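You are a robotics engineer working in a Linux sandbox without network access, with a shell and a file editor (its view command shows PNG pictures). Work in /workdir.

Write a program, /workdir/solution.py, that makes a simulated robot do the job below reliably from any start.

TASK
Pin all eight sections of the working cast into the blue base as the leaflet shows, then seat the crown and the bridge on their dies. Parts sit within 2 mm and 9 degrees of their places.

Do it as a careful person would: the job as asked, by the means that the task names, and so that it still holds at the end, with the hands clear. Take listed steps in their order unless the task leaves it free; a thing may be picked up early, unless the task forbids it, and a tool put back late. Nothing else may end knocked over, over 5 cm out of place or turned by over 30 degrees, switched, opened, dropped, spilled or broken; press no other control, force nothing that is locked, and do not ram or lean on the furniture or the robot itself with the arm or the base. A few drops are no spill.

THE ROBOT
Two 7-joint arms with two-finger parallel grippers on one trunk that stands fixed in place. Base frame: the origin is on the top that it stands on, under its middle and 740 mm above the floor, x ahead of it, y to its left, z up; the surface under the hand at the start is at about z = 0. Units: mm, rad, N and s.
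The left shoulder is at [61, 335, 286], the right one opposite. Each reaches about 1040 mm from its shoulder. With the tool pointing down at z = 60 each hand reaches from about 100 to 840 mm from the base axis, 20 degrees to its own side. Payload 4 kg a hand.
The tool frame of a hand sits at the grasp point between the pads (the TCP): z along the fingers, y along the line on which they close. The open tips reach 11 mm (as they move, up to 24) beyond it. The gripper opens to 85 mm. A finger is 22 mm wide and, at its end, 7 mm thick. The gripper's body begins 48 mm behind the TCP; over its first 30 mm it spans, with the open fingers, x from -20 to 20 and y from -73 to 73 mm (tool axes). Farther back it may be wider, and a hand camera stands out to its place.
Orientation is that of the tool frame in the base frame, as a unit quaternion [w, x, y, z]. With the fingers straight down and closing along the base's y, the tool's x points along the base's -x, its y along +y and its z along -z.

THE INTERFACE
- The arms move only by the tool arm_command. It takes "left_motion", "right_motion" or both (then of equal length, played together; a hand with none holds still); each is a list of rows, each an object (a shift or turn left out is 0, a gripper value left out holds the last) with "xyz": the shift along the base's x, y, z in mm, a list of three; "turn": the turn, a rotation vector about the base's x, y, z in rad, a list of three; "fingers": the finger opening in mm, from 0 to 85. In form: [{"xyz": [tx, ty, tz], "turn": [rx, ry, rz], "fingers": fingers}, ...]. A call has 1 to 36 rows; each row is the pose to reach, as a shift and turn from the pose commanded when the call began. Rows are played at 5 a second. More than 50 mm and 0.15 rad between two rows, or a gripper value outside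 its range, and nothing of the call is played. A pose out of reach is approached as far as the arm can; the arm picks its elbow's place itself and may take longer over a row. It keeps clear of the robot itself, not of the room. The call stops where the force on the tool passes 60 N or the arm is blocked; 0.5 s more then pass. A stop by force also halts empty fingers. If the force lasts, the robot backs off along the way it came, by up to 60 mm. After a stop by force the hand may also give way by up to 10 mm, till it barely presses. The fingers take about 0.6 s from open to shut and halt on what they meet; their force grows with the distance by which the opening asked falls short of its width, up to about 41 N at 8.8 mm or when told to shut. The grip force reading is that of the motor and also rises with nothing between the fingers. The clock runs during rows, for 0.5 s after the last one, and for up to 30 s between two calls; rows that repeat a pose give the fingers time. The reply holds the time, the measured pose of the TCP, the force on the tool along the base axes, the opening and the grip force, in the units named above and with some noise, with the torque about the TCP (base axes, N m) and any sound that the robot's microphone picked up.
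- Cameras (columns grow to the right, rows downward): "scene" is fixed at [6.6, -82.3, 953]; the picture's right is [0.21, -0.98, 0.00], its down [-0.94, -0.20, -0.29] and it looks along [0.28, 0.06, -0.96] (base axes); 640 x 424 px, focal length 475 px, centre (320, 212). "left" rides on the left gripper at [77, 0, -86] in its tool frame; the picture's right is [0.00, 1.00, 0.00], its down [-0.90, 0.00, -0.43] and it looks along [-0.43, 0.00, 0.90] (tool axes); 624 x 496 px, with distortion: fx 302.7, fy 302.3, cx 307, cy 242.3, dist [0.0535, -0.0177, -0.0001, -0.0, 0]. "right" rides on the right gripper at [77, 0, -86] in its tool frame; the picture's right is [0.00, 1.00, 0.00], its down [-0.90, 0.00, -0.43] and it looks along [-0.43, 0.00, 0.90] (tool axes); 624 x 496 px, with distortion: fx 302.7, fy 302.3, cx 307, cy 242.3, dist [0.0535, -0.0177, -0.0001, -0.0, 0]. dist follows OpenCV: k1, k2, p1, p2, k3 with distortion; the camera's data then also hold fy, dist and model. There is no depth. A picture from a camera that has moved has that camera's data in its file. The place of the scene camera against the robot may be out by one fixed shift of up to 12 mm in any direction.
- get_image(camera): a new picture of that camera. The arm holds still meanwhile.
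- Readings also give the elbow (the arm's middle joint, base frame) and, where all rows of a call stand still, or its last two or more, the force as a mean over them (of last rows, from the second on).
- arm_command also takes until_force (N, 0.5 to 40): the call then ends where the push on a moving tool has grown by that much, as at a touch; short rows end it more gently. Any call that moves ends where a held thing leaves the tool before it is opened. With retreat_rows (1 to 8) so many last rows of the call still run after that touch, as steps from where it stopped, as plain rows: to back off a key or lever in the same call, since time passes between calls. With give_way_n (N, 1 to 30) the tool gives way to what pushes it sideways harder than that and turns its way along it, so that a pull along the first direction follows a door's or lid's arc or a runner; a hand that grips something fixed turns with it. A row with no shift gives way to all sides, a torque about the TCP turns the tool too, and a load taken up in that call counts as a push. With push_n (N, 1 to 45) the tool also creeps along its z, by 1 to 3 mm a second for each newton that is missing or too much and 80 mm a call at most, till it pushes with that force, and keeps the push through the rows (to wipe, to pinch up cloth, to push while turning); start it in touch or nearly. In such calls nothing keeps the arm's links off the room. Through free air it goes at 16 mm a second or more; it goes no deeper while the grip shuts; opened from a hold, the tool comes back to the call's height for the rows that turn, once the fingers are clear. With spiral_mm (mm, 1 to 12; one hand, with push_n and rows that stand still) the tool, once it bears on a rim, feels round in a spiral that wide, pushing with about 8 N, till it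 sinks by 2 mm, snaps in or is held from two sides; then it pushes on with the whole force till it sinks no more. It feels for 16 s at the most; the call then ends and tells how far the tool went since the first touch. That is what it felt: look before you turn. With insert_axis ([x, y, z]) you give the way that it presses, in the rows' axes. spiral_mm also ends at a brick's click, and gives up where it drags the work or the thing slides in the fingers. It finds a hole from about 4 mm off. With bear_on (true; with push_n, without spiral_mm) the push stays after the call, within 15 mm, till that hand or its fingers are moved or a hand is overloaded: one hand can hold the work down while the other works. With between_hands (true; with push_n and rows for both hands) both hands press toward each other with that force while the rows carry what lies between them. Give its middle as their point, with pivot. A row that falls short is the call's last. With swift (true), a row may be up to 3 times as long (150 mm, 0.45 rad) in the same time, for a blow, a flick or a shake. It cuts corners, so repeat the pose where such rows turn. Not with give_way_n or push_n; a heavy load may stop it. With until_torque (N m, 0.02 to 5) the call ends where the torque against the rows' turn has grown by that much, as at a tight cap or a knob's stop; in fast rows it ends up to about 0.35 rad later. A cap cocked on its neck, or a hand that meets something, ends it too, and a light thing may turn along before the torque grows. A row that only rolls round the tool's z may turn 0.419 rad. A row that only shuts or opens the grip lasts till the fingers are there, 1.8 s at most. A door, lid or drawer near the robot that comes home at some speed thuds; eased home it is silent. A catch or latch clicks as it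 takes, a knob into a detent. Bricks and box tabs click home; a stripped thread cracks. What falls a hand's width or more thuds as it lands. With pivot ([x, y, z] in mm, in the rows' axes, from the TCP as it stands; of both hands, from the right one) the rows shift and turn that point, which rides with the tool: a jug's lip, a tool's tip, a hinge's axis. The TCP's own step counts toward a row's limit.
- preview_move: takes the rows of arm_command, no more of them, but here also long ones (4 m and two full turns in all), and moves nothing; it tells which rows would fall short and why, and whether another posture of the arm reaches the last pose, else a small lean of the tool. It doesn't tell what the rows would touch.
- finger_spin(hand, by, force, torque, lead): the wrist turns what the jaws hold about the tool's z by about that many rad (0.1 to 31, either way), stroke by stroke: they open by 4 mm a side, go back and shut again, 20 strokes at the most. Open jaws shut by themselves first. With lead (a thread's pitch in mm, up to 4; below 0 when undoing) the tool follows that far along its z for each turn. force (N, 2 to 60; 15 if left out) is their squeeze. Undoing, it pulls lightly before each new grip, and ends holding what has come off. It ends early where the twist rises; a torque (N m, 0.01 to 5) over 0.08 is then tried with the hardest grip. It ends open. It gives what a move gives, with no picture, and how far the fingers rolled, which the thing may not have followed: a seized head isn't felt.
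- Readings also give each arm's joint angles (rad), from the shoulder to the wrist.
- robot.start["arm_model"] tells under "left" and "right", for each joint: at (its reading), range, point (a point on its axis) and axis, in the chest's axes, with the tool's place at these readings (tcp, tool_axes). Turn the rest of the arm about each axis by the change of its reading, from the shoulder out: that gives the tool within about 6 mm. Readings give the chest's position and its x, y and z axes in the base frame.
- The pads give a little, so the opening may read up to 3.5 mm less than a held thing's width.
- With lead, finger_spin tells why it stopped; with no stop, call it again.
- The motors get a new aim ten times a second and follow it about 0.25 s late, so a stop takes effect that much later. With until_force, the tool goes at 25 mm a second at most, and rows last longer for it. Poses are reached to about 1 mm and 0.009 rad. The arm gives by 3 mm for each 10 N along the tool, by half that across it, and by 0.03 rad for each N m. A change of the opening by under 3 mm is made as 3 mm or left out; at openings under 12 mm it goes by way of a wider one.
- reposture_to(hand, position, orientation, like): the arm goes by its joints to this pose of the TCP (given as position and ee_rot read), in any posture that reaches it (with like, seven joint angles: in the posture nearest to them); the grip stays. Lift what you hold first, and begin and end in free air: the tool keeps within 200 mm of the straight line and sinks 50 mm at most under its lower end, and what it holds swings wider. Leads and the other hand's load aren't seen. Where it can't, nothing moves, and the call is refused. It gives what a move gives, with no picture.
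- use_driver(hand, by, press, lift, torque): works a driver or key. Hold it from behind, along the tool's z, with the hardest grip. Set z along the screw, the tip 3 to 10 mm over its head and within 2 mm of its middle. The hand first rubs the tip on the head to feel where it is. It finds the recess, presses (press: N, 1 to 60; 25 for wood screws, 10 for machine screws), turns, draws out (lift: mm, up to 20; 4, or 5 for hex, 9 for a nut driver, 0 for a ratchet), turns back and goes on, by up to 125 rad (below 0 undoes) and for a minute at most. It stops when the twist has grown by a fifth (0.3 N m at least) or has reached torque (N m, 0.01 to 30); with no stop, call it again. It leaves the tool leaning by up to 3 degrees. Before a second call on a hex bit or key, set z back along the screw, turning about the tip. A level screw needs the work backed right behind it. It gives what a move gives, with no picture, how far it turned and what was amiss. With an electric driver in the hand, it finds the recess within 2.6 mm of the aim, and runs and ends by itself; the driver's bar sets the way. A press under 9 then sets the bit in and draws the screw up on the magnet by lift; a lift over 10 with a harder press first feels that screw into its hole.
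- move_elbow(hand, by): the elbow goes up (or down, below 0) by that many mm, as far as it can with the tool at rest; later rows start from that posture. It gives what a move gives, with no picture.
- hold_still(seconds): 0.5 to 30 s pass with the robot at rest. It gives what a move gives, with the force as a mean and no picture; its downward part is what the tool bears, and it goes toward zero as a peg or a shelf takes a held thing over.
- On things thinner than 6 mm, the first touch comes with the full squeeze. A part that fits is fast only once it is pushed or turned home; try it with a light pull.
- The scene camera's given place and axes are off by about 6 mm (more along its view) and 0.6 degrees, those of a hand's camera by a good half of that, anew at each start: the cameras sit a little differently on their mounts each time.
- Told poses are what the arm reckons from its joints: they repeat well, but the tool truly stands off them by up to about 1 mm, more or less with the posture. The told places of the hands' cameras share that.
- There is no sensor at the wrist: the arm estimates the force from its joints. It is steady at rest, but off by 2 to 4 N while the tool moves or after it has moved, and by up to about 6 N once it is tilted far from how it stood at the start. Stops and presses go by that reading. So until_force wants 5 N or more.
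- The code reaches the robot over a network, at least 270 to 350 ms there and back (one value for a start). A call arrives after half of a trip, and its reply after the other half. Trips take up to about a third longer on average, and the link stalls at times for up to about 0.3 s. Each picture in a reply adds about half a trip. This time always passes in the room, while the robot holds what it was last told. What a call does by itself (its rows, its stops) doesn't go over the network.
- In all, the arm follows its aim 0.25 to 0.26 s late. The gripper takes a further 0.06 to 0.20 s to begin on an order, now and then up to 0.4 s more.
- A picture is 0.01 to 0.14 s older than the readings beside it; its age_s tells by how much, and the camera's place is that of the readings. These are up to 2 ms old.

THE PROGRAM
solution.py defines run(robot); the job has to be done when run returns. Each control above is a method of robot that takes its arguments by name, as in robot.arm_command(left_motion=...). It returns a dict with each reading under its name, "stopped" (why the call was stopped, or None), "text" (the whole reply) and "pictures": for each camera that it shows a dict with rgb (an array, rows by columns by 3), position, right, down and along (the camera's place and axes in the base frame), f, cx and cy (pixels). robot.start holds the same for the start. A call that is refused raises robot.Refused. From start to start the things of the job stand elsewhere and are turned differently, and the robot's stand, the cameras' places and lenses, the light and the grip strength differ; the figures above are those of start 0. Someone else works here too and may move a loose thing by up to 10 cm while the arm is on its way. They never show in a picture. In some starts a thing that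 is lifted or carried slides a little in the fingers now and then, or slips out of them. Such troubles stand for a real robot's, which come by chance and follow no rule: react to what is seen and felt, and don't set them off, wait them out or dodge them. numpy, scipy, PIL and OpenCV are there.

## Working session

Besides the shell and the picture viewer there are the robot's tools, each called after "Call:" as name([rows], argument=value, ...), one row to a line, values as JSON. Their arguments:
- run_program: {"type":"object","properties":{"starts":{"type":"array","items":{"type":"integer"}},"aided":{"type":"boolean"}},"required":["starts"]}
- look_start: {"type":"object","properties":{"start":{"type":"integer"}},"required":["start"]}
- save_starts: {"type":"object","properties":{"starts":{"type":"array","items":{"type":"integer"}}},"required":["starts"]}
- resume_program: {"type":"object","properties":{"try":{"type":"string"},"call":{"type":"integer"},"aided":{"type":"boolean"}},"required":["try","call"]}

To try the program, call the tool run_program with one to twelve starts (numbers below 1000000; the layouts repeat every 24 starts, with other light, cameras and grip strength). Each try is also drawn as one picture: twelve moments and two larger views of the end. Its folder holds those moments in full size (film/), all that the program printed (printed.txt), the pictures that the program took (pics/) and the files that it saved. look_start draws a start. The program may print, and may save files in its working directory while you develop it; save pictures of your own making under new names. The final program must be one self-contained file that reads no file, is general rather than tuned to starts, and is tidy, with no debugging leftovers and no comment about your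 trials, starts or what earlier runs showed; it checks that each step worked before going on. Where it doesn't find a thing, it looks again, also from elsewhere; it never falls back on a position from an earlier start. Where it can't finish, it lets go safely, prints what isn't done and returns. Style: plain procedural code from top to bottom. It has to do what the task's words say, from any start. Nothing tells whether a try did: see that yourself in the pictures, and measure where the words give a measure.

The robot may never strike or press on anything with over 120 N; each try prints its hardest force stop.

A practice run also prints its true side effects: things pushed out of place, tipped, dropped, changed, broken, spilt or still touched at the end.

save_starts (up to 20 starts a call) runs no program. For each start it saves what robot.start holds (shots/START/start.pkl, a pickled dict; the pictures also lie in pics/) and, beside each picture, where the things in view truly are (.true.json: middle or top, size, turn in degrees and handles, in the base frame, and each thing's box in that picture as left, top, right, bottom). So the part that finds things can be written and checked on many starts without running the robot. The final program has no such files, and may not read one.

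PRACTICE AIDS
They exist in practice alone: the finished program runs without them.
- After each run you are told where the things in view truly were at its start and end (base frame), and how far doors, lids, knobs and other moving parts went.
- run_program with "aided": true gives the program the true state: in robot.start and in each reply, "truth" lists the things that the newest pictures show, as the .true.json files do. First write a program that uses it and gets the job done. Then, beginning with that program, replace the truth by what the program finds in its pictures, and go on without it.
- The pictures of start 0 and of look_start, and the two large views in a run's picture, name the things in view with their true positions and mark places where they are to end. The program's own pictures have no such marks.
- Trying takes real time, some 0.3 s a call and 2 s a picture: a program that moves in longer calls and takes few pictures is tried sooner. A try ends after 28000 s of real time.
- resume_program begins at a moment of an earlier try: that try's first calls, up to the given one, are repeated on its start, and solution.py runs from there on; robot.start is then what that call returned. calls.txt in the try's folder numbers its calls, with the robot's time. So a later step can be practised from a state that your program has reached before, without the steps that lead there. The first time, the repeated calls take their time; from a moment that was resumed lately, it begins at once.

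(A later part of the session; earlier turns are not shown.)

```bash
cd /workdir; cat > lib1.py <<'E'
import numpy as np, pickle, cv2
from scipy.spatial.transform import Rotation as Rot
np.set_printoptions(precision=3,suppress=True,linewidth=170)
ST={}
def quatR(q): return Rot.from_quat([q[1],q[2],q[3],q[0]]).as_matrix()
def Rquat(R):
    q=Rot.from_matrix(R).as_quat(); return [float(q[3]),float(q[0]),float(q[1]),float(q[2])]
def pose(h): return np.array(ST['r'][h+'_position']),quatR(ST['r'][h+'_ee_rot'])
def joints(h): return np.array(ST['r'][h+'_joint angles'])
def rot(v): return cv2.Rodrigues(np.array(v,float))[0]
def rvec(R): return Rot.from_matrix(R).as_rotvec()
def Rz(a): return rot([0,0,a])
def Ry(a): return rot([0,a,0])
def Rx(a): return rot([a,0,0])
DOWN=np.diag([-1.,1,-1])
def init(robot):
    ST['r']=robot.start; ST['robot']=robot
    if 'arm_model' in robot.start:
        ST['model']=robot.start['arm_model']; ST['chest']=np.array(robot.start['chest position'])
    else:
        d=pickle.load(open('/workdir/shots/0/start.pkl','rb')); ST['model']=d['arm_model']; ST['chest']=np.array(d['chest position'])
def fk(h,q):
    m=ST['model'][h]; R=np.eye(3); t=ST['chest'].copy(); P=[];A=[]
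    for i in range(7):
        a=np.array(m['axis'][i]); a/=np.linalg.norm(a); p=np.array(m['point'][i])
        P.append(R@p+t); A.append(R@a)
        Q=rot(a*(q[i]-m['at'][i])); t=t+R@(p-Q@p); R=R@Q
    return R@np.array(m['tcp'])+t,R@np.array(m['tool_axes']).T,np.array(P),np.array(A)
def wrap(a): return (a+np.pi)%(2*np.pi)-np.pi
def ik(h,p,R,q3=0.):
    s=-1 if h=='left' else 1
    w=p-309.5*R[:,2]-np.array([60,-330*s,285.8])
    d=np.linalg.norm(w); c=(d*d-421**2-314.5**2)/(2*421*314.5)
    if abs(c)>0.995: return None
    q4=np.arccos(c); q2=np.arccos(w[2]/d)-np.arctan2(314.5*np.sin(q4),421+314.5*c)
    q=np.array([s*np.arctan2(w[1],w[0]),q2,q3,q4,0,np.pi-q2-q4,0])
    R0=fk(h,q)[1]; D=R0.T@R; A=fk(h,q)[3]
    q[6]=np.arctan2(D[1,0]-D[0,1],D[0,0]+D[1,1])*np.sign(A[6]@R0[:,2])
    for it in range(40):
        p1,R1,P,A=fk(h,q)
        e=np.r_[(p-p1)/300,rvec(R@R1.T)]
        if np.linalg.norm(e)<1e-4: return wrap(q)
        J=np.vstack([np.cross(A,p1-P).T/300,A.T]); J[:,2]=0
        dq=J.T@np.linalg.solve(J@J.T+1e-4*np.eye(6),e)
        q=q+dq*min(1,0.5/np.abs(dq).max())
    return None
def margin(h,q):
    r=np.array(ST['model'][h]['range']); return min((q-r[:,0]).min(),(r[:,1]-q).min())
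def show(tag,h,p,R):
    r=ST['r']; p1,R1=pose(h)
    extra=[l for l in r['text'].split('\n') if not l.startswith(('clock','left_','right_','chest','left joints','right joints'))]
    print(tag,h[0],np.round(p,1),'err',np.round(p1-p,1),np.round(rvec(R1@R.T),3),r['stopped'],'t',r['clock'],'F',r[h+'_force'],'gap',r[h+'_finger_gap'],r[h+'_grasp_force'],'q',np.round(joints(h),2),extra)
def go(h,p,R,f=None,step=40,hold=0,**kw):
    p0,R0=pose(h)
    d=np.array(p,float)-p0; rv=rvec(R@R0.T)
    n=int(max(1,np.ceil(np.linalg.norm(d)/step),np.ceil(np.linalg.norm(rv)/0.13)))
    rows=[{'xyz':list(map(float,d*k/n)),'turn':list(map(float,rv*k/n))} for k in list(range(1,n+1))+[n]*hold]
    if f is not None:
        for r in rows: r['fingers']=f
    ST['r']=ST['robot'].arm_command(**{h+'_motion':rows},**kw)
    show('go',h,p,R)
    return ST['r']
def jump(h,p,R):
    p=np.array(p,float); q=ik(h,p,R)
    if q is None or margin(h,q)<0.02:
        print('no ik',h,p,q); return False
    try: ST['r']=ST['robot'].reposture_to(hand=h,position=list(map(float,p)),orientation=Rquat(R),like=list(map(float,q)))
    except ST['robot'].Refused as e:
        print('refused',e); return False
    show('jump',h,p,R); print('     wanted',np.round(q,2)); return True
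CAM=np.array([77.,0,-86]); ALONG=np.array([-0.4305,0,0.9026])
def lookpose(target,dist,R):
    return np.array(target)-R@(CAM+ALONG*dist)
SH=[]
def snap(h,tag=''):
    r=ST['robot'].get_image(camera=h)
    SH.append((tag,h,r,ST['r'])); return r['pictures'][h]
def dump(): pickle.dump(SH,open('shots.pkl','wb'))
E
python3 - <<'E'
from lib1 import *
class R: start=pickle.load(open('shots/0/start.pkl','rb'))
init(R)
for h in('left','right'):
  for c in ([268,-108,60],[278,-245,30],[213,129,30]):
    for yaw in (-2.4,-1.6,-.8,0,.8,1.6,2.4):
        Rm=Rz(yaw)@DOWN; q=ik(h,lookpose(c,150,Rm),Rm); print(h,c,yaw,q, q is not None and round(margin(h,q),2))
E
```

```text
left [268, -108, 60] -2.4 [ 1.149  0.637  0.     1.644  0.     0.86  -1.89 ] 0.89
left [268, -108, 60] -1.6 [ 1.136  0.65   0.     1.617  0.     0.874 -2.677] 0.38
left [268, -108, 60] -0.8 [1.116 0.652 0.    1.614 0.    0.875 2.825] 0.23
left [268, -108, 60] 0 [1.101 0.64  0.    1.638 0.    0.863 2.04 ] 0.89
left [268, -108, 60] 0.8 [1.1   0.623 0.    1.674 0.    0.845 1.242] 0.86
left [268, -108, 60] 1.6 [1.114 0.61  0.    1.7   0.    0.832 0.428] 0.83
left [268, -108, 60] 2.4 [ 1.134  0.61   0.     1.7    0.     0.831 -0.392] 0.83
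left [278, -245, 30] -2.4 [ 1.225  0.942  0.     1.106  0.     1.094 -1.966] 0.95
left [278, -245, 30] -1.6 [ 1.214  0.958  0.     1.07   0.     1.114 -2.755] 0.3
left [278, -245, 30] -0.8 [1.198 0.958 0.    1.07  0.    1.113 2.743] 0.31
left [278, -245, 30] 0 [1.187 0.942 0.    1.107 0.    1.093 1.954] 0.95
left [278, -245, 30] 0.8 [1.187 0.919 0.    1.156 0.    1.066 1.154] 0.98
left [278, -245, 30] 1.6 [1.199 0.904 0.    1.189 0.    1.048 0.343] 0.99
left [278, -245, 30] 2.4 [ 1.215  0.906  0.     1.186  0.     1.05  -0.473] 0.99
left [213, 129, 30] -2.4 [ 0.963  0.342  0.     2.432  0.     0.368 -1.705] 0.1
left [213, 129, 30] -1.6 [ 0.944  0.353  0.     2.408  0.     0.381 -2.486] 0.12
left [213, 129, 30] -0.8 [0.909 0.356 0.    2.4   0.    0.386 3.033] 0.02
left [213, 129, 30] 0 [0.876 0.35  0.    2.413 0.    0.378 2.265] 0.12
left [213, 129, 30] 0.8 [0.865 0.338 0.    2.441 0.    0.363 1.477] 0.09
left [213, 129, 30] 1.6 [0.884 0.327 0.    2.466 0.    0.349 0.658] 0.06
left [213, 129, 30] 2.4 [ 0.923  0.324  0.     2.472  0.     0.345 -0.181] 0.06
right [268, -108, 60] -2.4 [ 0.817  0.308  0.     2.284 -0.     0.55  -0.075] 0.25
right [268, -108, 60] -1.6 [ 0.786  0.313  0.     2.274 -0.     0.554  0.756] 0.26
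right [268, -108, 60] -0.8 [ 0.773  0.327  0.     2.248 -0.     0.566  1.569] 0.28
right [268, -108, 60] 0 [ 0.785  0.342  0.     2.222 -0.     0.578  2.357] 0.31
right [268, -108, 60] 0.8 [ 0.813  0.348  0.     2.21  -0.     0.583  3.128] -0.07
right [268, -108, 60] 1.6 [ 0.842  0.343  0.     2.221 -0.     0.578 -2.383] 0.31
right [268, -108, 60] 2.4 [ 0.855  0.328  0.     2.247 -0.     0.567 -1.596] 0.28
right [278, -245, 30] -2.4 [ 0.346  0.301  0.     2.525 -0.     0.316  0.396] 0.01
right [278, -245, 30] -1.6 [ 0.316  0.31   0.     2.504 -0.     0.328  1.225] 0.03
right [278, -245, 30] -0.8 [ 0.319  0.322  0.     2.476 -0.     0.343  2.023] 0.05
right [278, -245, 30] 0 [ 0.348  0.331  0.     2.457 -0.     0.354  2.793] 0.07
right [278, -245, 30] 0.8 [ 0.388  0.33   0.     2.458 -0.     0.354 -2.729] 0.07
right [278, -245, 30] 1.6 [ 0.416  0.321  0.     2.478 -0.     0.342 -1.957] 0.05
right [278, -245, 30] 2.4 [ 0.415  0.309  0.     2.506 -0.     0.326 -1.157] 0.02
right [213, 129, 30] -2.4 [ 1.259  0.66   0.     1.728 -0.     0.753 -0.517] 0.8
right [213, 129, 30] -1.6 [ 1.238  0.658  0.     1.732 -0.     0.751  0.303] 0.8
right [213, 129, 30] -0.8 [ 1.223  0.669  0.     1.709 -0.     0.764  1.119] 0.82
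right [213, 129, 30] 0 [ 1.222  0.685  0.     1.674 -0.     0.783  1.92 ] 0.86
right [213, 129, 30] 0.8 [ 1.235  0.697  0.     1.647 -0.     0.798  2.706] 0.35
right [213, 129, 30] 1.6 [ 1.255  0.698  0.     1.645 -0.     0.799 -2.797] 0.26
right [213, 129, 30] 2.4 [ 1.269  0.687  0.     1.669 -0.     0.785 -2.011] 0.86
```

```bash
cd /workdir; cat > e2.py <<'E'
def run(robot):
    init(robot)
    jump('left',[380,450,330],DOWN)
    h='right'
    base=np.array([268.,-108,62])
    jump(h,lookpose(base,260,DOWN),DOWN); snap(h,'base')
    p=lookpose(base,200,DOWN)
    go(h,p,DOWN); 
    for k in range(3): go(h,p,DOWN)
    for k in range(2):
        ST['r']=robot.hold_still(seconds=0.5); show('still',h,p,DOWN)
    snap(h,'base');snap(h,'base')
    for tag,c,d,dz in(('base',base,160,0),('hr',np.array([278,-245,30.]),165,0),('hl',np.array([213,129,30.]),150,0)):
        for h in (('right','left') if tag=='base' else (('left',) if tag=='hr' else ('right',))):
            o='left' if h=='right' else 'right'
            if abs(pose(o)[0][1])<400:
                go(o,pose(o)[0]*[1,1,0]+[0,0,330],pose(o)[1])
                jump(o,[380,450 if o=='left' else -450,330],DOWN)
            go(h,pose(h)[0]*[1,1,0]+[0,0,330],pose(h)[1])
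            jump(h,lookpose(c,300,DOWN),DOWN); snap(h,tag)
            for yaw,tilt in((0,0),(0,0.44),(0,-0.3),(-0.8,0),(-1.57,0),(-1.57,0.44),(-1.57,-0.3),(3.14,0.44),(3.14,0.15),(1.57,0),(1.57,0.44),(1.57,-0.3),(0.9,0)):
                R=Rz(yaw)@Ry(tilt)@DOWN
                p=lookpose(c,d,R); q=ik(h,p,R)
                if q is None or margin(h,q)<0.03: continue
                if np.abs(q-joints(h)).max()>2:
                    go(h,pose(h)[0]*[1,1,0]+[0,0,260],pose(h)[1])
                    jump(h,p*[1,1,0]+[0,0,260],R)
                go(h,p,R,hold=2); snap(h,tag)
    dump()
E
cat lib1.py e2.py > solution.py
```

```text
(no output)
```

Call:
run_program(starts=[0], aided=true)

```text
start 0: the program ran to its end; ended at 322 s after 135 calls; force stops 0; side effects: none; picture: runs/006_start0/film.png
truly, at the start (base frame, mm): green-tipped die middle [195.0, 184.0, 23.0], turned -97.0 degrees; incisor section middle [186.0, 132.0, 26.0], turned -97.0 degrees; single molar section middle [183.0, 80.0, 24.0], turned -97.0 degrees; blue-tipped die middle [240.0, 156.0, 23.0], turned -97.0 degrees; zirconia bridge middle [246.0, -199.0, 32.0], turned -80.0 degrees; toothless section middle [254.0, -249.0, 20.0], turned -80.0 degrees; three-tooth section middle [263.0, -300.0, 26.0], turned -80.0 degrees; red-tipped die middle [296.0, -211.0, 23.0], turned -80.0 degrees; two-molar section middle [306.0, -270.0, 24.0], turned -80.0 degrees; leaflet middle [489.0, -43.0, 133.0], turned -87.0 degrees; die holder middle [278.0, -245.0, 17.0], turned -80.0 degrees; die holder middle [213.0, 129.0, 17.0], turned -97.0 degrees; die hardener bottle middle [562.0, -440.0, 55.0], turned -96.0 degrees
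truly, at the end (base frame, mm): green-tipped die middle [195.0, 184.0, 23.0], turned -97.0 degrees; incisor section middle [186.0, 132.0, 26.0], turned -97.0 degrees; single molar section middle [183.0, 80.0, 24.0], turned -97.0 degrees; blue-tipped die middle [240.0, 156.0, 23.0], turned -97.0 degrees; metal crown middle [233.0, 97.0, 32.0], turned -97.0 degrees; zirconia bridge middle [246.0, -199.0, 32.0], turned -80.0 degrees; toothless section middle [254.0, -249.0, 20.0], turned -80.0 degrees; three-tooth section middle [263.0, -300.0, 26.0], turned -80.0 degrees; red-tipped die middle [296.0, -211.0, 23.0], turned -80.0 degrees; two-molar section middle [306.0, -270.0, 24.0], turned -80.0 degrees; die holder middle [213.0, 129.0, 17.0], turned -97.0 degrees; leaflet middle [489.0, -43.0, 133.0], turned -87.0 degrees; die holder middle [278.0, -245.0, 17.0], turned -80.0 degrees
0.5] [0.001 0.005 0.008] None t 261.5 F [-1.8, 0.7, -1.4] gap 85.3 0.0 q [1.61 0.67 0.25 1.78 0.22 0.66 1.57] []
go r [221.7 120.1  79.4] err [0.3 0.1 0.2] [-0.003  0.003 -0.004] None t 264.8 F [-0.5, -0.1, -0.9] gap 85.3 0.1 q [ 1.37  0.67  0.23  1.71 -0.21  0.78  1.3 ] []
go r [213.  116.6  79.4] err [-0.1 -0.6  0.7] [0.    0.    0.002] None t 267.8 F [-0.5, 1.9, -2.2] gap 85.3 0.0 q [ 1.52  0.68  0.44  1.74 -0.38  0.8   0.67] []
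go r [213.   96.7  69.4] err [-0.5  0.4 -0.5] [-0.004 -0.002 -0.003] None t 270.9 F [0.4, -0.5, -1.5] gap 85.3 0.0 q [ 0.79  0.6  -0.41  2.22 -0.76 -0.04  1.25] []
go r [213.  131.7  80.9] err [ 0.4 -0.   0. ] [0.002 0.    0.001] None t 274.3 F [-1.6, 0.6, -3.3] gap 85.3 0.0 q [ 1.6   0.91  0.57  1.35 -0.34  1.28  0.57] []
go r [213.4 131.7 260. ] err [-0.5  0.   0.2] [ 0.001 -0.001  0.   ] None t 276.9 F [-1.5, 0.4, -2.0] gap 85.3 0.1 q [ 1.6   0.72  0.63  1.09 -0.25  1.7   0.53] []
jump r [180.7 129.1 260. ] err [-0.1  0.2  0.5] [ 0.002 -0.001  0.   ] None t 284.6 F [-1.4, 0.3, -1.7] gap 85.3 0.1 q [ 1.61  0.42  0.02  1.57  0.47  1.2  -1.78] []
     wanted [ 1.59  0.42  0.    1.57  0.47  1.2  -1.78]
go r [180.7 129.1  69.4] err [ 0.4 -0.4 -0.6] [0.    0.    0.002] None t 286.9 F [-0.6, 1.3, -1.2] gap 85.3 0.0 q [ 1.64  0.71  0.07  1.81  0.62  0.73 -2.07] []
go r [193.3 129.   77. ] err [-0.2  0.5  0.1] [-0.004 -0.002  0.001] None t 289.4 F [-0.7, 0.1, -1.5] gap 85.3 0.0 q [ 1.27  0.67 -0.17  1.74  0.38  0.74 -1.68] []
go r [213.  141.4  79.4] err [ 0.3 -0.3 -0.1] [ 0.007 -0.004 -0.005] None t 293.8 F [-0.9, -0.3, -1.4] gap 85.3 0.0 q [ 1.34  0.69  0.14  1.66 -0.12  0.79 -2.73] []
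go r [213.  161.3  69.4] err [-0.7  0.1  0.2] [-0.003  0.005  0.005] None t 296.5 F [-1.6, -0.3, -2.4] gap 85.3 0.1 q [ 1.41  1.05  0.2   1.01 -0.05  1.52 -2.82] []
go r [213.  126.3  80.9] err [ 0.6  0.  -0.2] [ 0.001 -0.002 -0.007] None t 299.7 F [0.2, 0.4, -1.4] gap 85.3 0.0 q [ 1.23  0.56  0.08  2.01 -0.5   0.33 -2.3 ] []
go r [213.6 126.3 260. ] err [-0.2 -0.2  0.5] [0. 0. 0.] None t 302.2 F [-1.4, 0.9, -2.4] gap 85.3 0.0 q [ 1.4   0.27  0.3   1.76 -0.26  0.87 -2.56] []
jump r [220.7 138.7 260. ] err [0.1 0.2 0.2] [-0.001  0.002  0.   ] None t 318.7 F [-0.2, 0.2, -2.1] gap 85.3 0.0 q [ 1.2   0.48 -0.06  1.38  0.03  1.28  2.78] []
     wanted [ 1.24  0.48  0.    1.38 -0.    1.28  2.8 ]
go r [220.7 138.7  79.4] err [-0.6 -1.  -0.1] [ 0.004 -0.003 -0.   ] None t 320.9 F [-0.5, 0.6, -1.1] gap 85.3 0.1 q [ 1.19  0.7  -0.07  1.65  0.06  0.79  2.75] []
```

```bash
cd /workdir; cut -c1-230 $(ls -d runs/* | tail -1)/printed.txt | head -40
```

```text
jump l [380. 450. 330.] err [0.4 0.3 0.1] [ 0.     0.002 -0.002] None t 16.0 F [1.3, -1.0, -1.0] gap 85.3 0.0 q [-0.26  0.08  0.11  1.7  -0.01  1.36 -2.77] []
     wanted [-0.36  0.08  0.    1.7   0.    1.36 -2.78]
jump r [ 233.1 -108.   210.7] err [-0.5 -0.1 -0.2] [ 0.    -0.002  0.002] None t 20.4 F [-0.7, -1.1, -0.9] gap 85.3 0.2 q [ 0.88  0.07 -0.03  2.14  0.    0.94  2.23] []
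     wanted [0.9  0.07 0.   2.14 0.   0.94 2.24]
go r [ 258.9 -108.   156.5] err [ 0.7 -0.5  0.2] [0.    0.002 0.002] None t 22.4 F [-1.6, 0.3, -1.7] gap 85.3 0.1 q [ 0.82  0.21 -0.01  2.19  0.    0.74  2.31] []
go r [ 258.9 -108.   156.5] err [ 0.   0.5 -0.4] [ 0.    -0.002 -0.006] None t 23.5 F [-1.6, 0.3, -1.6] gap 85.3 0.0 q [ 0.83  0.21 -0.01  2.19  0.    0.74  2.29] []
go r [ 258.9 -108.   156.5] err [0.4 0.9 0.8] [ 0.002 -0.002  0.002] None t 24.6 F [-1.1, 0.0, -1.5] gap 85.3 0.0 q [ 0.83  0.2  -0.01  2.19  0.    0.74  2.3 ] []
go r [ 258.9 -108.   156.5] err [-0.8 -0.4 -0.4] [ 0.    -0.002  0.002] None t 25.7 F [-0.9, 0.0, -1.1] gap 85.3 0.1 q [ 0.83  0.2  -0.01  2.2   0.    0.74  2.3 ] []
still r [ 258.9 -108.   156.5] err [-0.8 -0.3 -0.4] [ 0.    -0.002  0.002] None t 27.1 F [-0.9, 0.0, -1.1] gap 85.3 0.1 q [ 0.83  0.2  -0.01  2.2   0.    0.74  2.3 ] []
still r [ 258.9 -108.   156.5] err [-0.8 -0.3 -0.4] [ 0.    -0.002  0.002] None t 28.5 F [-0.9, 0.0, -1.0] gap 85.3 0.2 q [ 0.83  0.2  -0.01  2.2   0.    0.74  2.3 ] []
go r [ 258.1 -108.3  330. ] err [-0.5 -0.3 -0.2] [0.002 0.006 0.   ] None t 31.7 F [-1.0, 0.2, -1.8] gap 85.3 0.0 q [ 0.8  -0.02 -0.04  1.81 -0.    1.36  2.31] []
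jump r [ 215.8 -108.   246.8] err [ 0.1  0.4 -0.1] [-0.002 -0.002  0.002] None t 33.6 F [-0.6, 0.2, -1.6] gap 85.3 0.0 q [ 0.84 -0.01 -0.11  2.08  0.    1.07  2.18] []
     wanted [ 0.95 -0.01  0.    2.08  0.    1.07  2.19]
go r [ 276.1 -108.   120.4] err [-0.2 -0.8  0.5] [-0.002  0.     0.002] None t 36.3 F [-0.5, 0.8, -1.2] gap 85.3 0.1 q [ 0.81  0.31  0.02  2.22 -0.01  0.62  2.36] []
go r [ 300.2 -108.   111.4] err [-0.   0.1 -0.6] [ 0.003  0.001 -0.005] None t 38.9 F [-1.8, 1.0, 1.1] gap 85.3 0.1 q [ 0.5   0.6  -0.04  1.87 -0.23  1.08  2.74] []
go r [ 258.5 -108.   120.2] err [0.1 0.3 0.2] [ 0.003 -0.001 -0.004] None t 42.2 F [-0.5, -0.7, -0.5] gap 85.3 0.2 q [1.54 0.25 0.51 2.43 0.39 0.36 1.73] []
go r [ 273.7 -113.8  120.4] err [ 0.5  0.5 -0. ] [-0.003  0.003  0.003] None t 45.4 F [-1.4, 1.0, -2.4] gap 85.3 0.1 q [ 1.13  0.31  0.43  2.24 -0.22  0.63  1.8 ] []
go r [ 268.  -116.1  120.4] err [-0.4  0.  -0. ] [0.    0.    0.002] None t 48.4 F [-1.0, -0.2, -0.5] gap 85.3 0.1 q [ 1.3   0.32  0.63  2.27 -0.32  0.64  1.13] []
go r [268.  -98.5 120.2] err [ 0.2 -0.4  0.2] [ 0.003 -0.01   0.001] None t 50.9 F [-1.8, -0.5, -0.8] gap 85.3 0.0 q [ 1.49  0.52  0.68  2.03 -0.15  0.92  0.83] []
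go r [268.2 -98.9 260. ] err [-0.5 -0.1 -0.2] [0.002 0.007 0.   ] None t 53.2 F [-1.0, -0.5, -2.3] gap 85.3 0.0 q [1.61 0.28 0.79 1.81 0.   1.35 0.76] []
jump r [ 251.2 -108.   260. ] err [ 0.2 -0.   0.2] [-0.002 -0.     0.001] None t 59.5 F [-2.3, 0.1, -0.2] gap 85.3 0.0 q [ 0.99 -0.04  0.    2.07  0.15  1.03 -1.06] []
     wanted [ 0.99 -0.04  0.    2.07  0.15  1.03 -1.06]
go r [ 251.2 -108.   118.5] err [-0.7 -0.2 -0.3] [-0.002  0.002  0.003] None t 61.5 F [0.2, -0.6, -1.3] gap 85.3 0.0 q [ 1.    0.25  0.01  2.35  0.27  0.48 -1.22] []
go r [268.  -99.9 120.4] err [ 0.7 -0.2 -0. ] [ 0.001 -0.004 -0.002] None t 65.9 F [-0.3, -0.3, -2.2] gap 85.3 0.1 q [ 1.08  0.31  0.31  2.22 -0.16  0.62 -2.22] []
go r [268.  -75.8 111.4] err [-0.2  0.5  0.5] [-0.003 -0.003 -0.007] None t 68.6 F [-0.4, -0.4, -1.5] gap 85.3 0.1 q [ 1.34  0.62  0.39  1.86  0.02  1.08 -2.57] []
go r [ 268.  -117.5  120.2] err [ 0.1 -0.2 -0.7] [ 0.001 -0.001  0.006] None t 71.9 F [-1.6, 0.4, -0.3] gap 85.3 0.0 q [ 0.39  0.24 -0.16  2.43 -0.62  0.38 -1.53] []
go r [ 268.1 -117.7  330. ] err [-0.1 -0.2  0.2] [-0.002 -0.004 -0.002] None t 74.5 F [-1.3, 0.7, -0.2] gap 85.3 0.0 q [ 0.43 -0.15 -0.08  1.97 -0.29  1.19 -1.98] []
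jump r [ 380. -450.  330.] err [-0.5 -0.7  0.3] [ 0.002 -0.002 -0.006] None t 77.9 F [-0.7, -0.3, -1.9] gap 85.3 0.0 q [-0.32  0.08  0.05  1.7  -0.01  1.36 -2.77] []
     wanted [-0.36  0.08  0.    1.7   0.    1.36 -2.78]
go l [380.5 450.2 330. ] err [-0.1  0.1  0.1] [0. 0. 0.] None t 79.0 F [1.6, -1.1, -1.1] gap 85.3 0.0 q [-0.26  0.08  0.11  1.7  -0.01  1.36 -2.76] []
jump l [ 215.8 -108.   246.8] err [-0.2 -0.2  0. ] [ 0.    -0.002  0.002] None t 93.6 F [0.9, -0.6, 0.1] gap 85.3 0.0 q [ 1.21  0.42 -0.03  1.52  0.02  1.2   1.9 ] []
     wanted [1.23 0.42 0.   1.52 0.   1.2  1.92]
go l [ 276.1 -108.   120.4] err [-0.  -0.1 -0.4] [ 0.    -0.002  0.002] None t 96.2 F [-0.2, 0.6, 0.7] gap 85.3 0.0 q [1.11 0.62 0.   1.63 0.   0.89 2.03] []
go l [ 300.2 -108.   111.4] err [0.4 0.2 0.9] [-0.005  0.006 -0.005] None t 98.8 F [1.1, -1.1, 1.6] gap 85.3 0.2 q [ 0.78  0.85 -0.15  1.32 -0.24  1.27  2.36] []
go l [ 258.5 -108.   120.2] err [-0.7  0.  -0.4] [-0.001 -0.003  0.004] None t 101.8 F [1.7, 1.5, -0.2] gap 85.3 0.1 q [1.49 0.58 0.24 1.79 0.25 0.72 1.66] []
go l [ 273.7 -113.8  120.4] err [-0.1  0.  -0.2] [ 0.    -0.004  0.003] None t 105.1 F [0.7, 0.0, 0.4] gap 85.3 0.1 q [ 0.99  0.64 -0.21  1.61  0.17  0.9   2.68] []
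go l [ 273.6 -113.8  260. ] err [0.8 0.1 0.6] [-0.003 -0.001 -0.   ] None t 107.2 F [1.3, -0.4, -1.2] gap 85.3 0.0 q [ 0.97  0.48 -0.24  1.39  0.12  1.28  2.72] []
jump l [ 268.  -116.1  260. ] err [-0.4  0.2  0.6] [ 0.001 -0.004  0.001] None t 123.9 F [1.9, 0.0, -0.9] gap 85.3 0.1 q [ 1.16  0.47  0.04  1.39 -0.01  1.28 -2.69] []
     wanted [ 1.13  0.47  0.    1.39  0.    1.28 -2.7 ]
go l [ 268.  -116.1  120.4] err [-0.   0.1 -0.9] [-0.004  0.007  0.002] None t 126.0 F [-0.8, 0.2, 0.1] gap 85.3 0.1 q [ 1.13  0.63  0.01  1.62 -0.02  0.89 -2.69] []
```

```bash
cd /workdir; cat > vis0.py <<'E'
from lib1 import *
from scipy.optimize import least_squares
def camR(p): 
    R=np.array([p['right'],p['down'],p['along']]).T
    u,s,v=np.linalg.svd(R); return u@v
def corrected(p,c):
    R=camR(p); return R@rot(c[3:6]),np.array(p['position'])+R@c[:3]
def proj(p,c,X):
    R,t=corrected(p,c); Y=(np.atleast_2d(X)-t)@R; x=Y[:,:2]/Y[:,2:]
    if 'dist' in p:
        k=p['dist']; r2=(x**2).sum(1)[:,None]; 
        xy=x[:,0]*x[:,1]
        x=x*(1+k[0]*r2+k[1]*r2**2)+np.c_[2*k[2]*xy+k[3]*(r2[:,0]+2*x[:,0]**2),k[2]*(r2[:,0]+2*x[:,1]**2)+2*k[3]*xy]
    s=1+(c[6] if len(c)>6 else 0)
    return x*[p['f']*s,p.get('fy',p['f'])*s]+[p['cx'],p['cy']]
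def rectify(p,c,R,t,x0,x1,y0,y1,k,z=0,img=None):
    xs=np.arange(x0,x1,1/k); ys=np.arange(y1,y0,-1/k); X,Y=np.meshgrid(xs,ys)
    uv=proj(p,c,np.c_[X.ravel(),Y.ravel(),X.ravel()*0+z]@R.T+t).astype(np.float32).reshape(*X.shape,2)
    return cv2.remap(p['rgb'] if img is None else img,uv[...,0],uv[...,1],cv2.INTER_CUBIC)
E
cat > ba0.py <<'E'
from vis0 import *
S=pickle.load(open('runs/006_start0/shots.pkl','rb'))
V=[(h,r['pictures'][h],m) for tag,h,r,m in S if tag=='base']
def dots(p):
    c0=proj(p,np.zeros(6),[268,-108,62])[0]
    im=p['rgb'].astype(float); hsv=cv2.cvtColor(p['rgb'],cv2.COLOR_RGB2HSV)
    blue=((hsv[...,0]>92)&(hsv[...,0]<110)&(hsv[...,1]>50)).astype(np.uint8)
    n,lab,st,ce=cv2.connectedComponentsWithStats(blue)
    k=min([i for i in range(1,n) if st[i,4]>1000],key=lambda i:np.linalg.norm(ce[i]-c0))
    m=np.zeros_like(blue); cv2.fillConvexPoly(m,cv2.convexHull(cv2.findNonZero((lab==k).astype(np.uint8))),1); m=cv2.erode(m,np.ones((9,9)))
    r,g,b=im.transpose(2,0,1); out=[]
    for f in (r-g,g-b,(b-g)):
        f2=cv2.GaussianBlur(f,(0,0),1.5); f2[m==0]=-999; y,x=np.unravel_index(f2.argmax(),f2.shape)
        w=im[y-9:y+10,x-9:x+10]; bg=np.median(np.r_[w[0],w[-1],w[:,0],w[:,-1]],0); fg=im[y,x]
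        a=np.clip(((w-bg)@(fg-bg))/((fg-bg)@(fg-bg)),0,1); yy,xx=np.mgrid[y-9:y+10,x-9:x+10]
        l=cv2.connectedComponents((a>0.35).astype(np.uint8))[1]; a=np.clip((a-.15)/.7,0,1)*cv2.dilate((l==l[9,9]).astype(np.uint8),np.ones((3,3)))
        out.append([(a*xx).sum()/a.sum(),(a*yy).sum()/a.sum()])
    return np.array(out)
D=[dots(p) for h,p,m in V]
for mode in('cam','tool'):
  for hand in('right','left'):
    idx=[i for i,v in enumerate(V) if v[0]==hand]
    PP=[]
    for i in idx:
        p=dict(V[i][1])
        if mode=='tool':
            R=quatR(V[i][2][hand+'_ee_rot']); p['position']=np.array(V[i][2][hand+'_position'])+R@CAM
        PP.append(p)
    def res(x): return np.concatenate([(proj(p,x[:6],x[6:].reshape(3,3))-D[i]).ravel() for i,p in zip(idx,PP)])
    o=least_squares(res,np.r_[np.zeros(6),[270,-90,62,270,-130,62,255,-125,62]],loss='soft_l1',f_scale=.5)
    print(mode,hand,o.x[:6],o.x[6:].reshape(3,3),np.sqrt(np.mean(o.fun**2)))
    if mode=='cam': print(o.fun.reshape(-1,6).round(2))
pickle.dump(D,open('dots0.pkl','wb'))
E
python3 ba0.py
```

```text
cam right [-0.208 -1.898  3.449 -0.001 -0.003  0.006] [[ 253.258  -81.071   62.044]
 [ 253.087 -118.604   62.002]
 [ 239.451 -113.945   61.996]] 0.27038703460874036
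[[-0.1  -0.03  0.18  0.01  0.09  0.03]
 [-0.04 -0.12  0.04 -0.16  0.01 -0.13]
 [-0.03 -0.12  0.05 -0.15  0.03 -0.14]
 [-0.25 -0.06 -0.04  0.01 -0.04  0.04]
 [-0.52 -0.67 -0.51 -0.64 -0.36 -0.7 ]
 [ 0.49 -0.19  0.65 -0.12  0.6  -0.05]
 [-0.63  0.09 -0.47  0.16 -0.37  0.12]
 [ 0.12 -0.29  0.06 -0.2   0.16 -0.14]
 [ 0.31  0.1   0.4   0.17  0.19  0.08]
 [ 0.38 -0.08  0.17  0.16  0.14  0.24]
 [ 0.15  0.3   0.11  0.09  0.07  0.12]
 [-0.02  0.11  0.05 -0.07  0.03 -0.12]
 [-0.12  0.4  -0.28  0.48 -0.17  0.39]
 [-0.25  0.44 -0.11  0.13 -0.22  0.13]]
cam left [ 1.039 -0.048  1.88  -0.002 -0.003  0.003] [[ 254.09   -81.038   61.828]
 [ 253.855 -119.233   61.857]
 [ 239.998 -114.466   61.846]] 0.15462961429998626
[[ 0.04 -0.03 -0.04  0.01  0.02 -0.07]
 [-0.02 -0.03 -0.02  0.06  0.08  0.03]
 [ 0.28  0.06  0.24  0.09  0.23  0.14]
 [-0.29 -0.1  -0.18 -0.04 -0.13  0.02]
 [-0.03  0.03  0.07 -0.05 -0.04  0.02]
 [-0.01  0.14 -0.02  0.1  -0.12  0.12]
 [-0.07  0.1  -0.12  0.18 -0.03  0.08]
 [ 0.17 -0.15  0.11 -0.14  0.01 -0.14]
 [ 0.14  0.01  0.02 -0.04  0.09 -0.15]
 [-0.26 -0.04 -0.15 -0.03 -0.12 -0.07]
 [-0.35  0.43 -0.26  0.26 -0.25  0.35]
 [ 0.34 -0.17  0.15 -0.22  0.3  -0.28]
 [-0.07  0.14  0.08  0.09 -0.    0.02]
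 [ 0.08 -0.21  0.06 -0.21  0.06 -0.24]]
tool right [ 0.274 -2.36   3.268 -0.004 -0.007  0.018] [[ 254.31   -81.236   61.695]
 [ 253.696 -118.943   61.605]
 [ 240.052 -114.102   61.591]] 0.345935867714983
tool left [ 0.731  0.389  1.994 -0.001 -0.001  0.004] [[ 253.648  -80.897   61.795]
 [ 253.423 -119.026   61.834]
 [ 239.593 -114.263   61.837]] 0.33592233057717535
```

```bash
cd /workdir; cat > ba1.py <<'E'
from vis0 import *
S=pickle.load(open('runs/006_start0/shots.pkl','rb'))
V=[(h,r['pictures'][h],m) for tag,h,r,m in S if tag=='base']
D=pickle.load(open('dots0.pkl','rb'))
C={}
for hand in('right','left'):
    idx=[i for i,v in enumerate(V) if v[0]==hand]
    def res(x): return np.concatenate([(proj(V[i][1],x[:9],x[9:].reshape(3,3))-D[i]).ravel() if 0 else (pj(V[i][1],x[:9],x[9:].reshape(3,3))-D[i]).ravel() for i in idx]+[x[7:9]/3*0.3])
    def pj(p,c,X): return proj(p,c[:7],X)+c[7:9]
    o=least_squares(res,np.r_[np.zeros(9),[270,-90,62,270,-130,62,255,-125,62]],loss='soft_l1',f_scale=.5)
    X=o.x[9:].reshape(3,3)
    print(hand,o.x[:9],X,np.sqrt(np.mean(o.fun**2)),np.linalg.norm(X[0]-X[1]))
    C[hand]=o.x[:7],X
c,X=C['left']
ex=X[1]-X[0]; ex[2]=0; ex/=np.linalg.norm(ex); R=np.array([ex,np.cross([0,0,1],ex),[0,0,1]]).T; t=(X[0]+X[1])/2
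ims=[]
for i,(h,p,m) in enumerate(V):
    if h!='left': continue
    # per view shift from dots
    p=dict(p); e=(D[i]-proj(p,c,X)).mean(0); p['cx']+=e[0]; p['cy']+=e[1]
    ims.append(rectify(p,c,R,t,-55,55,-62,42,10).astype(float))
A=np.mean(ims[1:],0).astype(np.uint8)
pickle.dump((C,R,t,ims),open('base_rect.pkl','wb'))
for x in range(-50,51,10): cv2.line(A,((x+55)*10,0),((x+55)*10,15),(255,0,0)); cv2.putText(A,str(x),((x+55)*10,30),0,.5,(255,0,0))
for y in range(-60,41,10): cv2.line(A,(0,(42-y)*10),(15,(42-y)*10),(255,0,0)); cv2.putText(A,str(y),(18,(42-y)*10),0,.5,(255,0,0))
cv2.imwrite('v/a.png',A[:,:,::-1])
E
python3 ba1.py
```

```text
right [-0.215 -1.846  3.153 -0.004 -0.004  0.006  0.021 -0.32   0.92 ] [[ 253.511  -81.568   61.994]
 [ 253.356 -118.41    61.979]
 [ 239.968 -113.846   61.962]] 0.26661276253958166 36.842415109949904
left [ 1.06  -0.068  2.173 -0.001 -0.002  0.004 -0.024  0.17  -0.534] [[ 253.808  -80.43    61.91 ]
 [ 253.518 -119.45    61.893]
 [ 239.372 -114.557   61.904]] 0.14998322500795233 39.02122192125621
```

View /workdir/v/a.png

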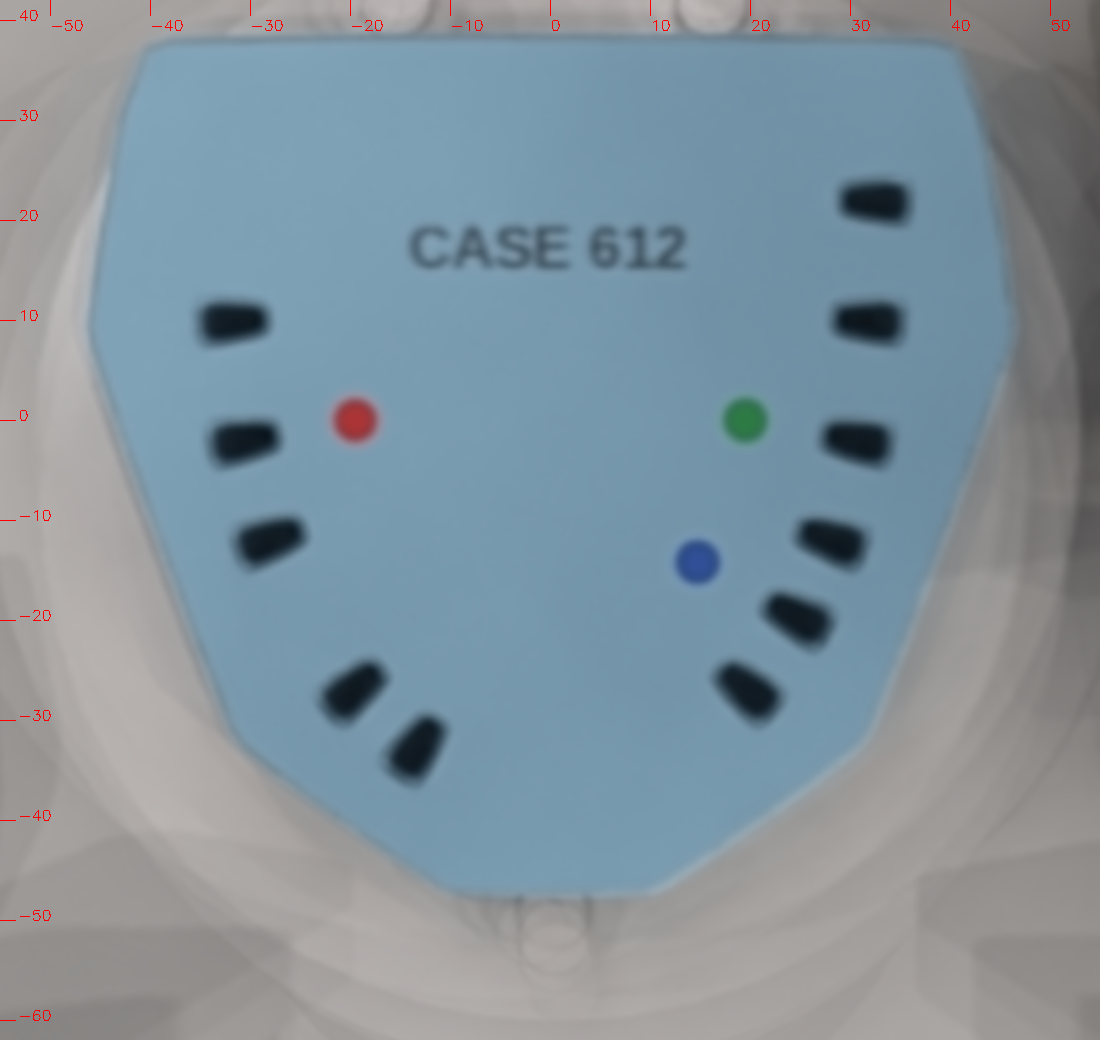

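```bash
cd /workdir; cat > ba2.py <<'E'
from vis0 import *
S=pickle.load(open('runs/006_start0/shots.pkl','rb'))
sift=cv2.SIFT_create(1500,contrastThreshold=0.02,enable_precise_upscale=True)
def rays(p,c,uv):
    s=1+c[6]
    K=np.array([[p['f']*s,0,p['cx']+c[7]],[0,p['fy']*s,p['cy']+c[8]],[0,0,1]])
    d=np.array(p['dist'],float); d[0]+=c[9]
    x=cv2.undistortPoints(uv.reshape(-1,1,2).astype(float),K,d).reshape(-1,2)
    R,t=corrected(p,c); r=np.c_[x,np.ones(len(x))]@R.T
    return t,r/np.linalg.norm(r,axis=1)[:,None]
for hand in('left','right'):
    P=[r['pictures'][h] for tag,h,r,m in S if h==hand]
    F=[]
    for p in P:
        g=cv2.cvtColor(p['rgb'],cv2.COLOR_RGB2GRAY); k,d=sift.detectAndCompute(g,None); F.append((np.array([x.pt for x in k]),d))
    def epi(c,i,j,a,b):
        t1,r1=rays(P[i],c,a); t2,r2=rays(P[j],c,b); B=t2-t1
        n1=np.cross(B,r1); n2=np.cross(B,r2)
        return 302*(n1*r2).sum(1)/np.sqrt((n1**2).sum(1)+(n2**2).sum(1))
    M=[]
    for i in range(len(P)):
        for j in range(i):
            if np.linalg.norm(P[i]['position']-P[j]['position'])<20: continue
            m=[a for a,b in cv2.BFMatcher().knnMatch(F[i][1],F[j][1],k=2) if a.distance<0.65*b.distance]
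            if len(m)<10: continue
            a=F[i][0][[x.queryIdx for x in m]]; b=F[j][0][[x.trainIdx for x in m]]
            ok=(np.abs(epi(np.zeros(10),i,j,a,b))<6)&(np.linalg.norm(a-b,axis=1)>3)
            if ok.sum()>=8: M.append((i,j,a[ok][:60],b[ok][:60]))
    print(hand,len(P),len(M),sum(len(m[2]) for m in M))
    for free in(6,7,10):
        o=least_squares(lambda x:np.concatenate([epi(np.r_[x,np.zeros(10-free)],*m) for m in M]),np.zeros(free),loss='cauchy',f_scale=0.3,x_scale=[1,1,1,.005,.005,.005,.005,1,1,.01][:free])
        print(free,np.round(o.x*[1,1,1,1e3,1e3,1e3,1e3,1,1,1e3][:free],2),np.median(np.abs(o.fun)))
E
python3 ba2.py
```

```text
left 27 186 4376
6 [ 1.3   0.33  2.78 -0.41 -4.51 -2.55] 0.17373358763680236
7 [ 1.3   0.21  2.24 -1.08 -4.46 -2.65  3.45] 0.16872158969150103
10 [ 1.    0.22  2.47 -0.93 -5.13 -2.5   2.39 -0.77 -0.04 -0.16] 0.16461709835709493
right 28 84 2266
6 [ 0.04 -1.7   1.05 -1.48 -5.03 -3.85] 0.2107300704723446
7 [ 0.05 -1.65  1.14 -1.21 -5.1  -3.66 -2.03] 0.2073469567656519
10 [-0.11 -1.61 -0.18  0.64 -5.98 -3.2  -2.08 -0.59 -0.64  6.53] 0.19241276555963935
```

```bash
cd /workdir; cat > h0.py <<'E'
from vis0 import *
S=pickle.load(open('runs/006_start0/shots.pkl','rb'))
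C={'left':np.array([1.2,0.1,2.4,-.0015,-.0035,0]),'right':np.array([-.1,-1.8,1.8,-.001,-.004,0])}
out=[]
for tag,t,yaw in(('hr',[278,-245,0],-80),('hl',[213,129,0],-97)):
    V=[(h,r['pictures'][h]) for g,h,r,m in S if g==tag]
    R=Rz(np.radians(yaw))
    print([np.round(p['along'],2).tolist() for h,p in V])
    row=[]
    for z in(16,):
        A=np.mean([rectify(p,C[h],R,t,-80,80,-50,50,5,z) for h,p in V[1:]],0).astype(np.uint8); row.append(A)
    h,p=V[2]; row.append(rectify(p,C[h],R,t,-80,80,-50,50,5,30))
    out.append(np.hstack(row))
cv2.imwrite('v/a.png',np.vstack(out)[:,:,::-1])
E
python3 h0.py
```

```text
[[0.43, 0.0, -0.9], [0.43, 0.0, -0.9], [0.01, -0.01, -1.0], [0.67, 0.0, -0.74], [0.3, -0.32, -0.9], [0.0, -0.43, -0.9], [0.01, -0.68, -0.73], [-0.0, -0.0, -1.0], [-0.29, 0.0, -0.96], [-0.0, 0.43, -0.9], [0.0, 0.0, -1.0], [0.0, 0.68, -0.74], [0.27, 0.34, -0.9]]
[[0.43, -0.0, -0.9], [0.43, 0.0, -0.9], [0.01, -0.0, -1.0], [0.67, 0.01, -0.74], [0.3, -0.31, -0.9], [0.0, -0.43, -0.9], [0.0, -0.01, -1.0], [0.0, -0.68, -0.74], [-0.0, -0.0, -1.0], [-0.29, -0.01, -0.96], [0.01, 0.43, -0.9], [-0.01, -0.0, -1.0], [0.01, 0.68, -0.74], [0.27, 0.34, -0.9]]
```

View /workdir/v/a.png

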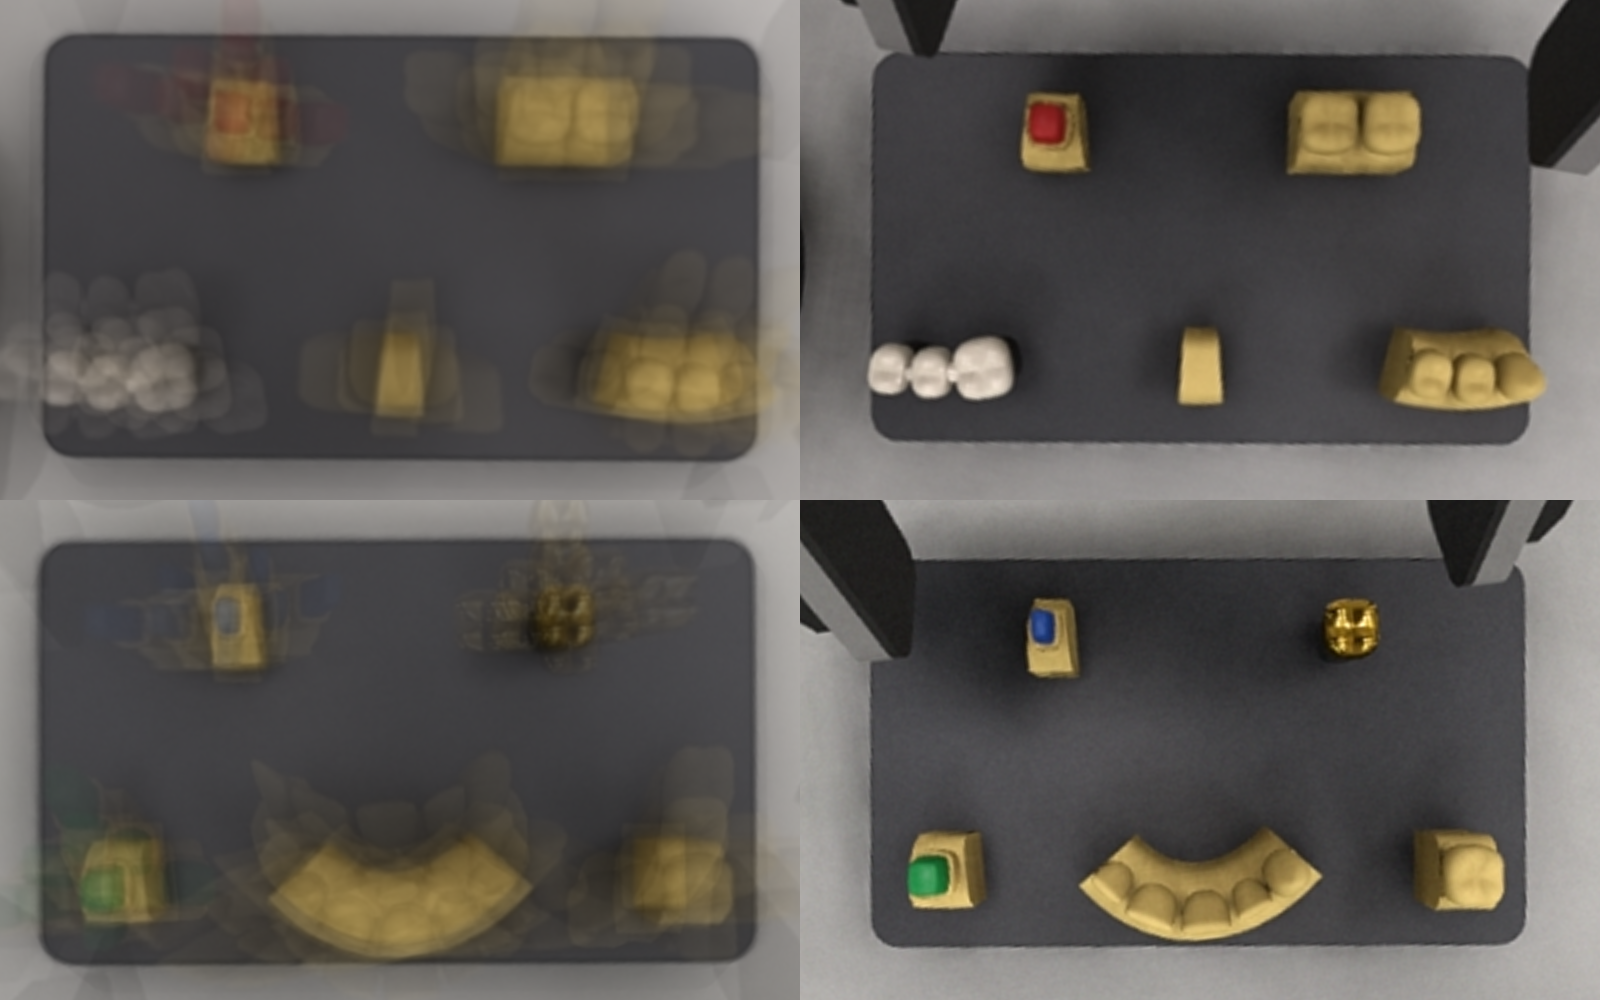

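```bash
cd /workdir; cat > slots.py <<'E'
import json,numpy as np,collections
from lib1 import *
A=['green-tipped die','incisor section','single molar section','blue-tipped die','metal crown']
B=['zirconia bridge','toothless section','three-tooth section','red-tipped die','two-molar section']
L=collections.defaultdict(list)
for s in range(24):
    T={}
    for c in('scene','left','right'):
        for x in json.load(open(f'shots/{s}/pics/000_{c}.true.json'))['things']: T[(x['name'],tuple(x['centre']))]=x
    H=[x for x in T.values() if x['name']=='die holder']
    for x in T.values():
        if x['name'] in A+B:
            for h in H:
                if np.linalg.norm(np.subtract(h['centre'],x['centre']))<75:
                    L[x['name']].append(np.r_[(Rz(np.radians(h['yaw'])).T@np.subtract(x['centre'],h['centre']))[:2],x['yaw']-h['yaw']])
for k in A+B: print(k,len(L[k]),np.mean(L[k],0),np.std(L[k],0))
E
python3 slots.py
```

```text
green-tipped die 11 [-51.739 -24.246   0.   ] [0.46  0.256 0.   ]
incisor section 11 [  0.288 -27.171   0.   ] [0.427 0.531 0.   ]
single molar section 11 [ 52.244 -24.197   0.   ] [0.426 0.495 0.   ]
blue-tipped die 9 [-29.777  23.773   0.   ] [0.301 0.535 0.   ]
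metal crown 7 [30.182 23.923  0.   ] [0.559 0.36  0.   ]
zirconia bridge 21 [-51.056 -23.929   0.   ] [0.407 0.389 0.   ]
toothless section 17 [ -0.015 -24.19    0.   ] [0.473 0.331 0.   ]
three-tooth section 19 [ 52.335 -24.257   0.   ] [0.479 0.394 0.   ]
red-tipped die 21 [-29.972  23.974   0.   ] [0.422 0.336 0.   ]
two-molar section 20 [29.98  23.698  0.   ] [0.438 0.429 0.   ]
```

```bash
cd /workdir; python3 - <<'E'
import cv2,numpy as np,pickle
a=pickle.load(open('shots/7/start.pkl','rb'))['pictures']['scene']['rgb'][0:300,200:520]
b=pickle.load(open('shots/5/start.pkl','rb'))['pictures']['scene']['rgb'][0:300,200:520]
cv2.imwrite('v/a.png',cv2.resize(np.hstack([a,b]),None,fx=2.2,fy=2.2,interpolation=cv2.INTER_CUBIC)[:,:,::-1])
E
```

```text
(no output)
```

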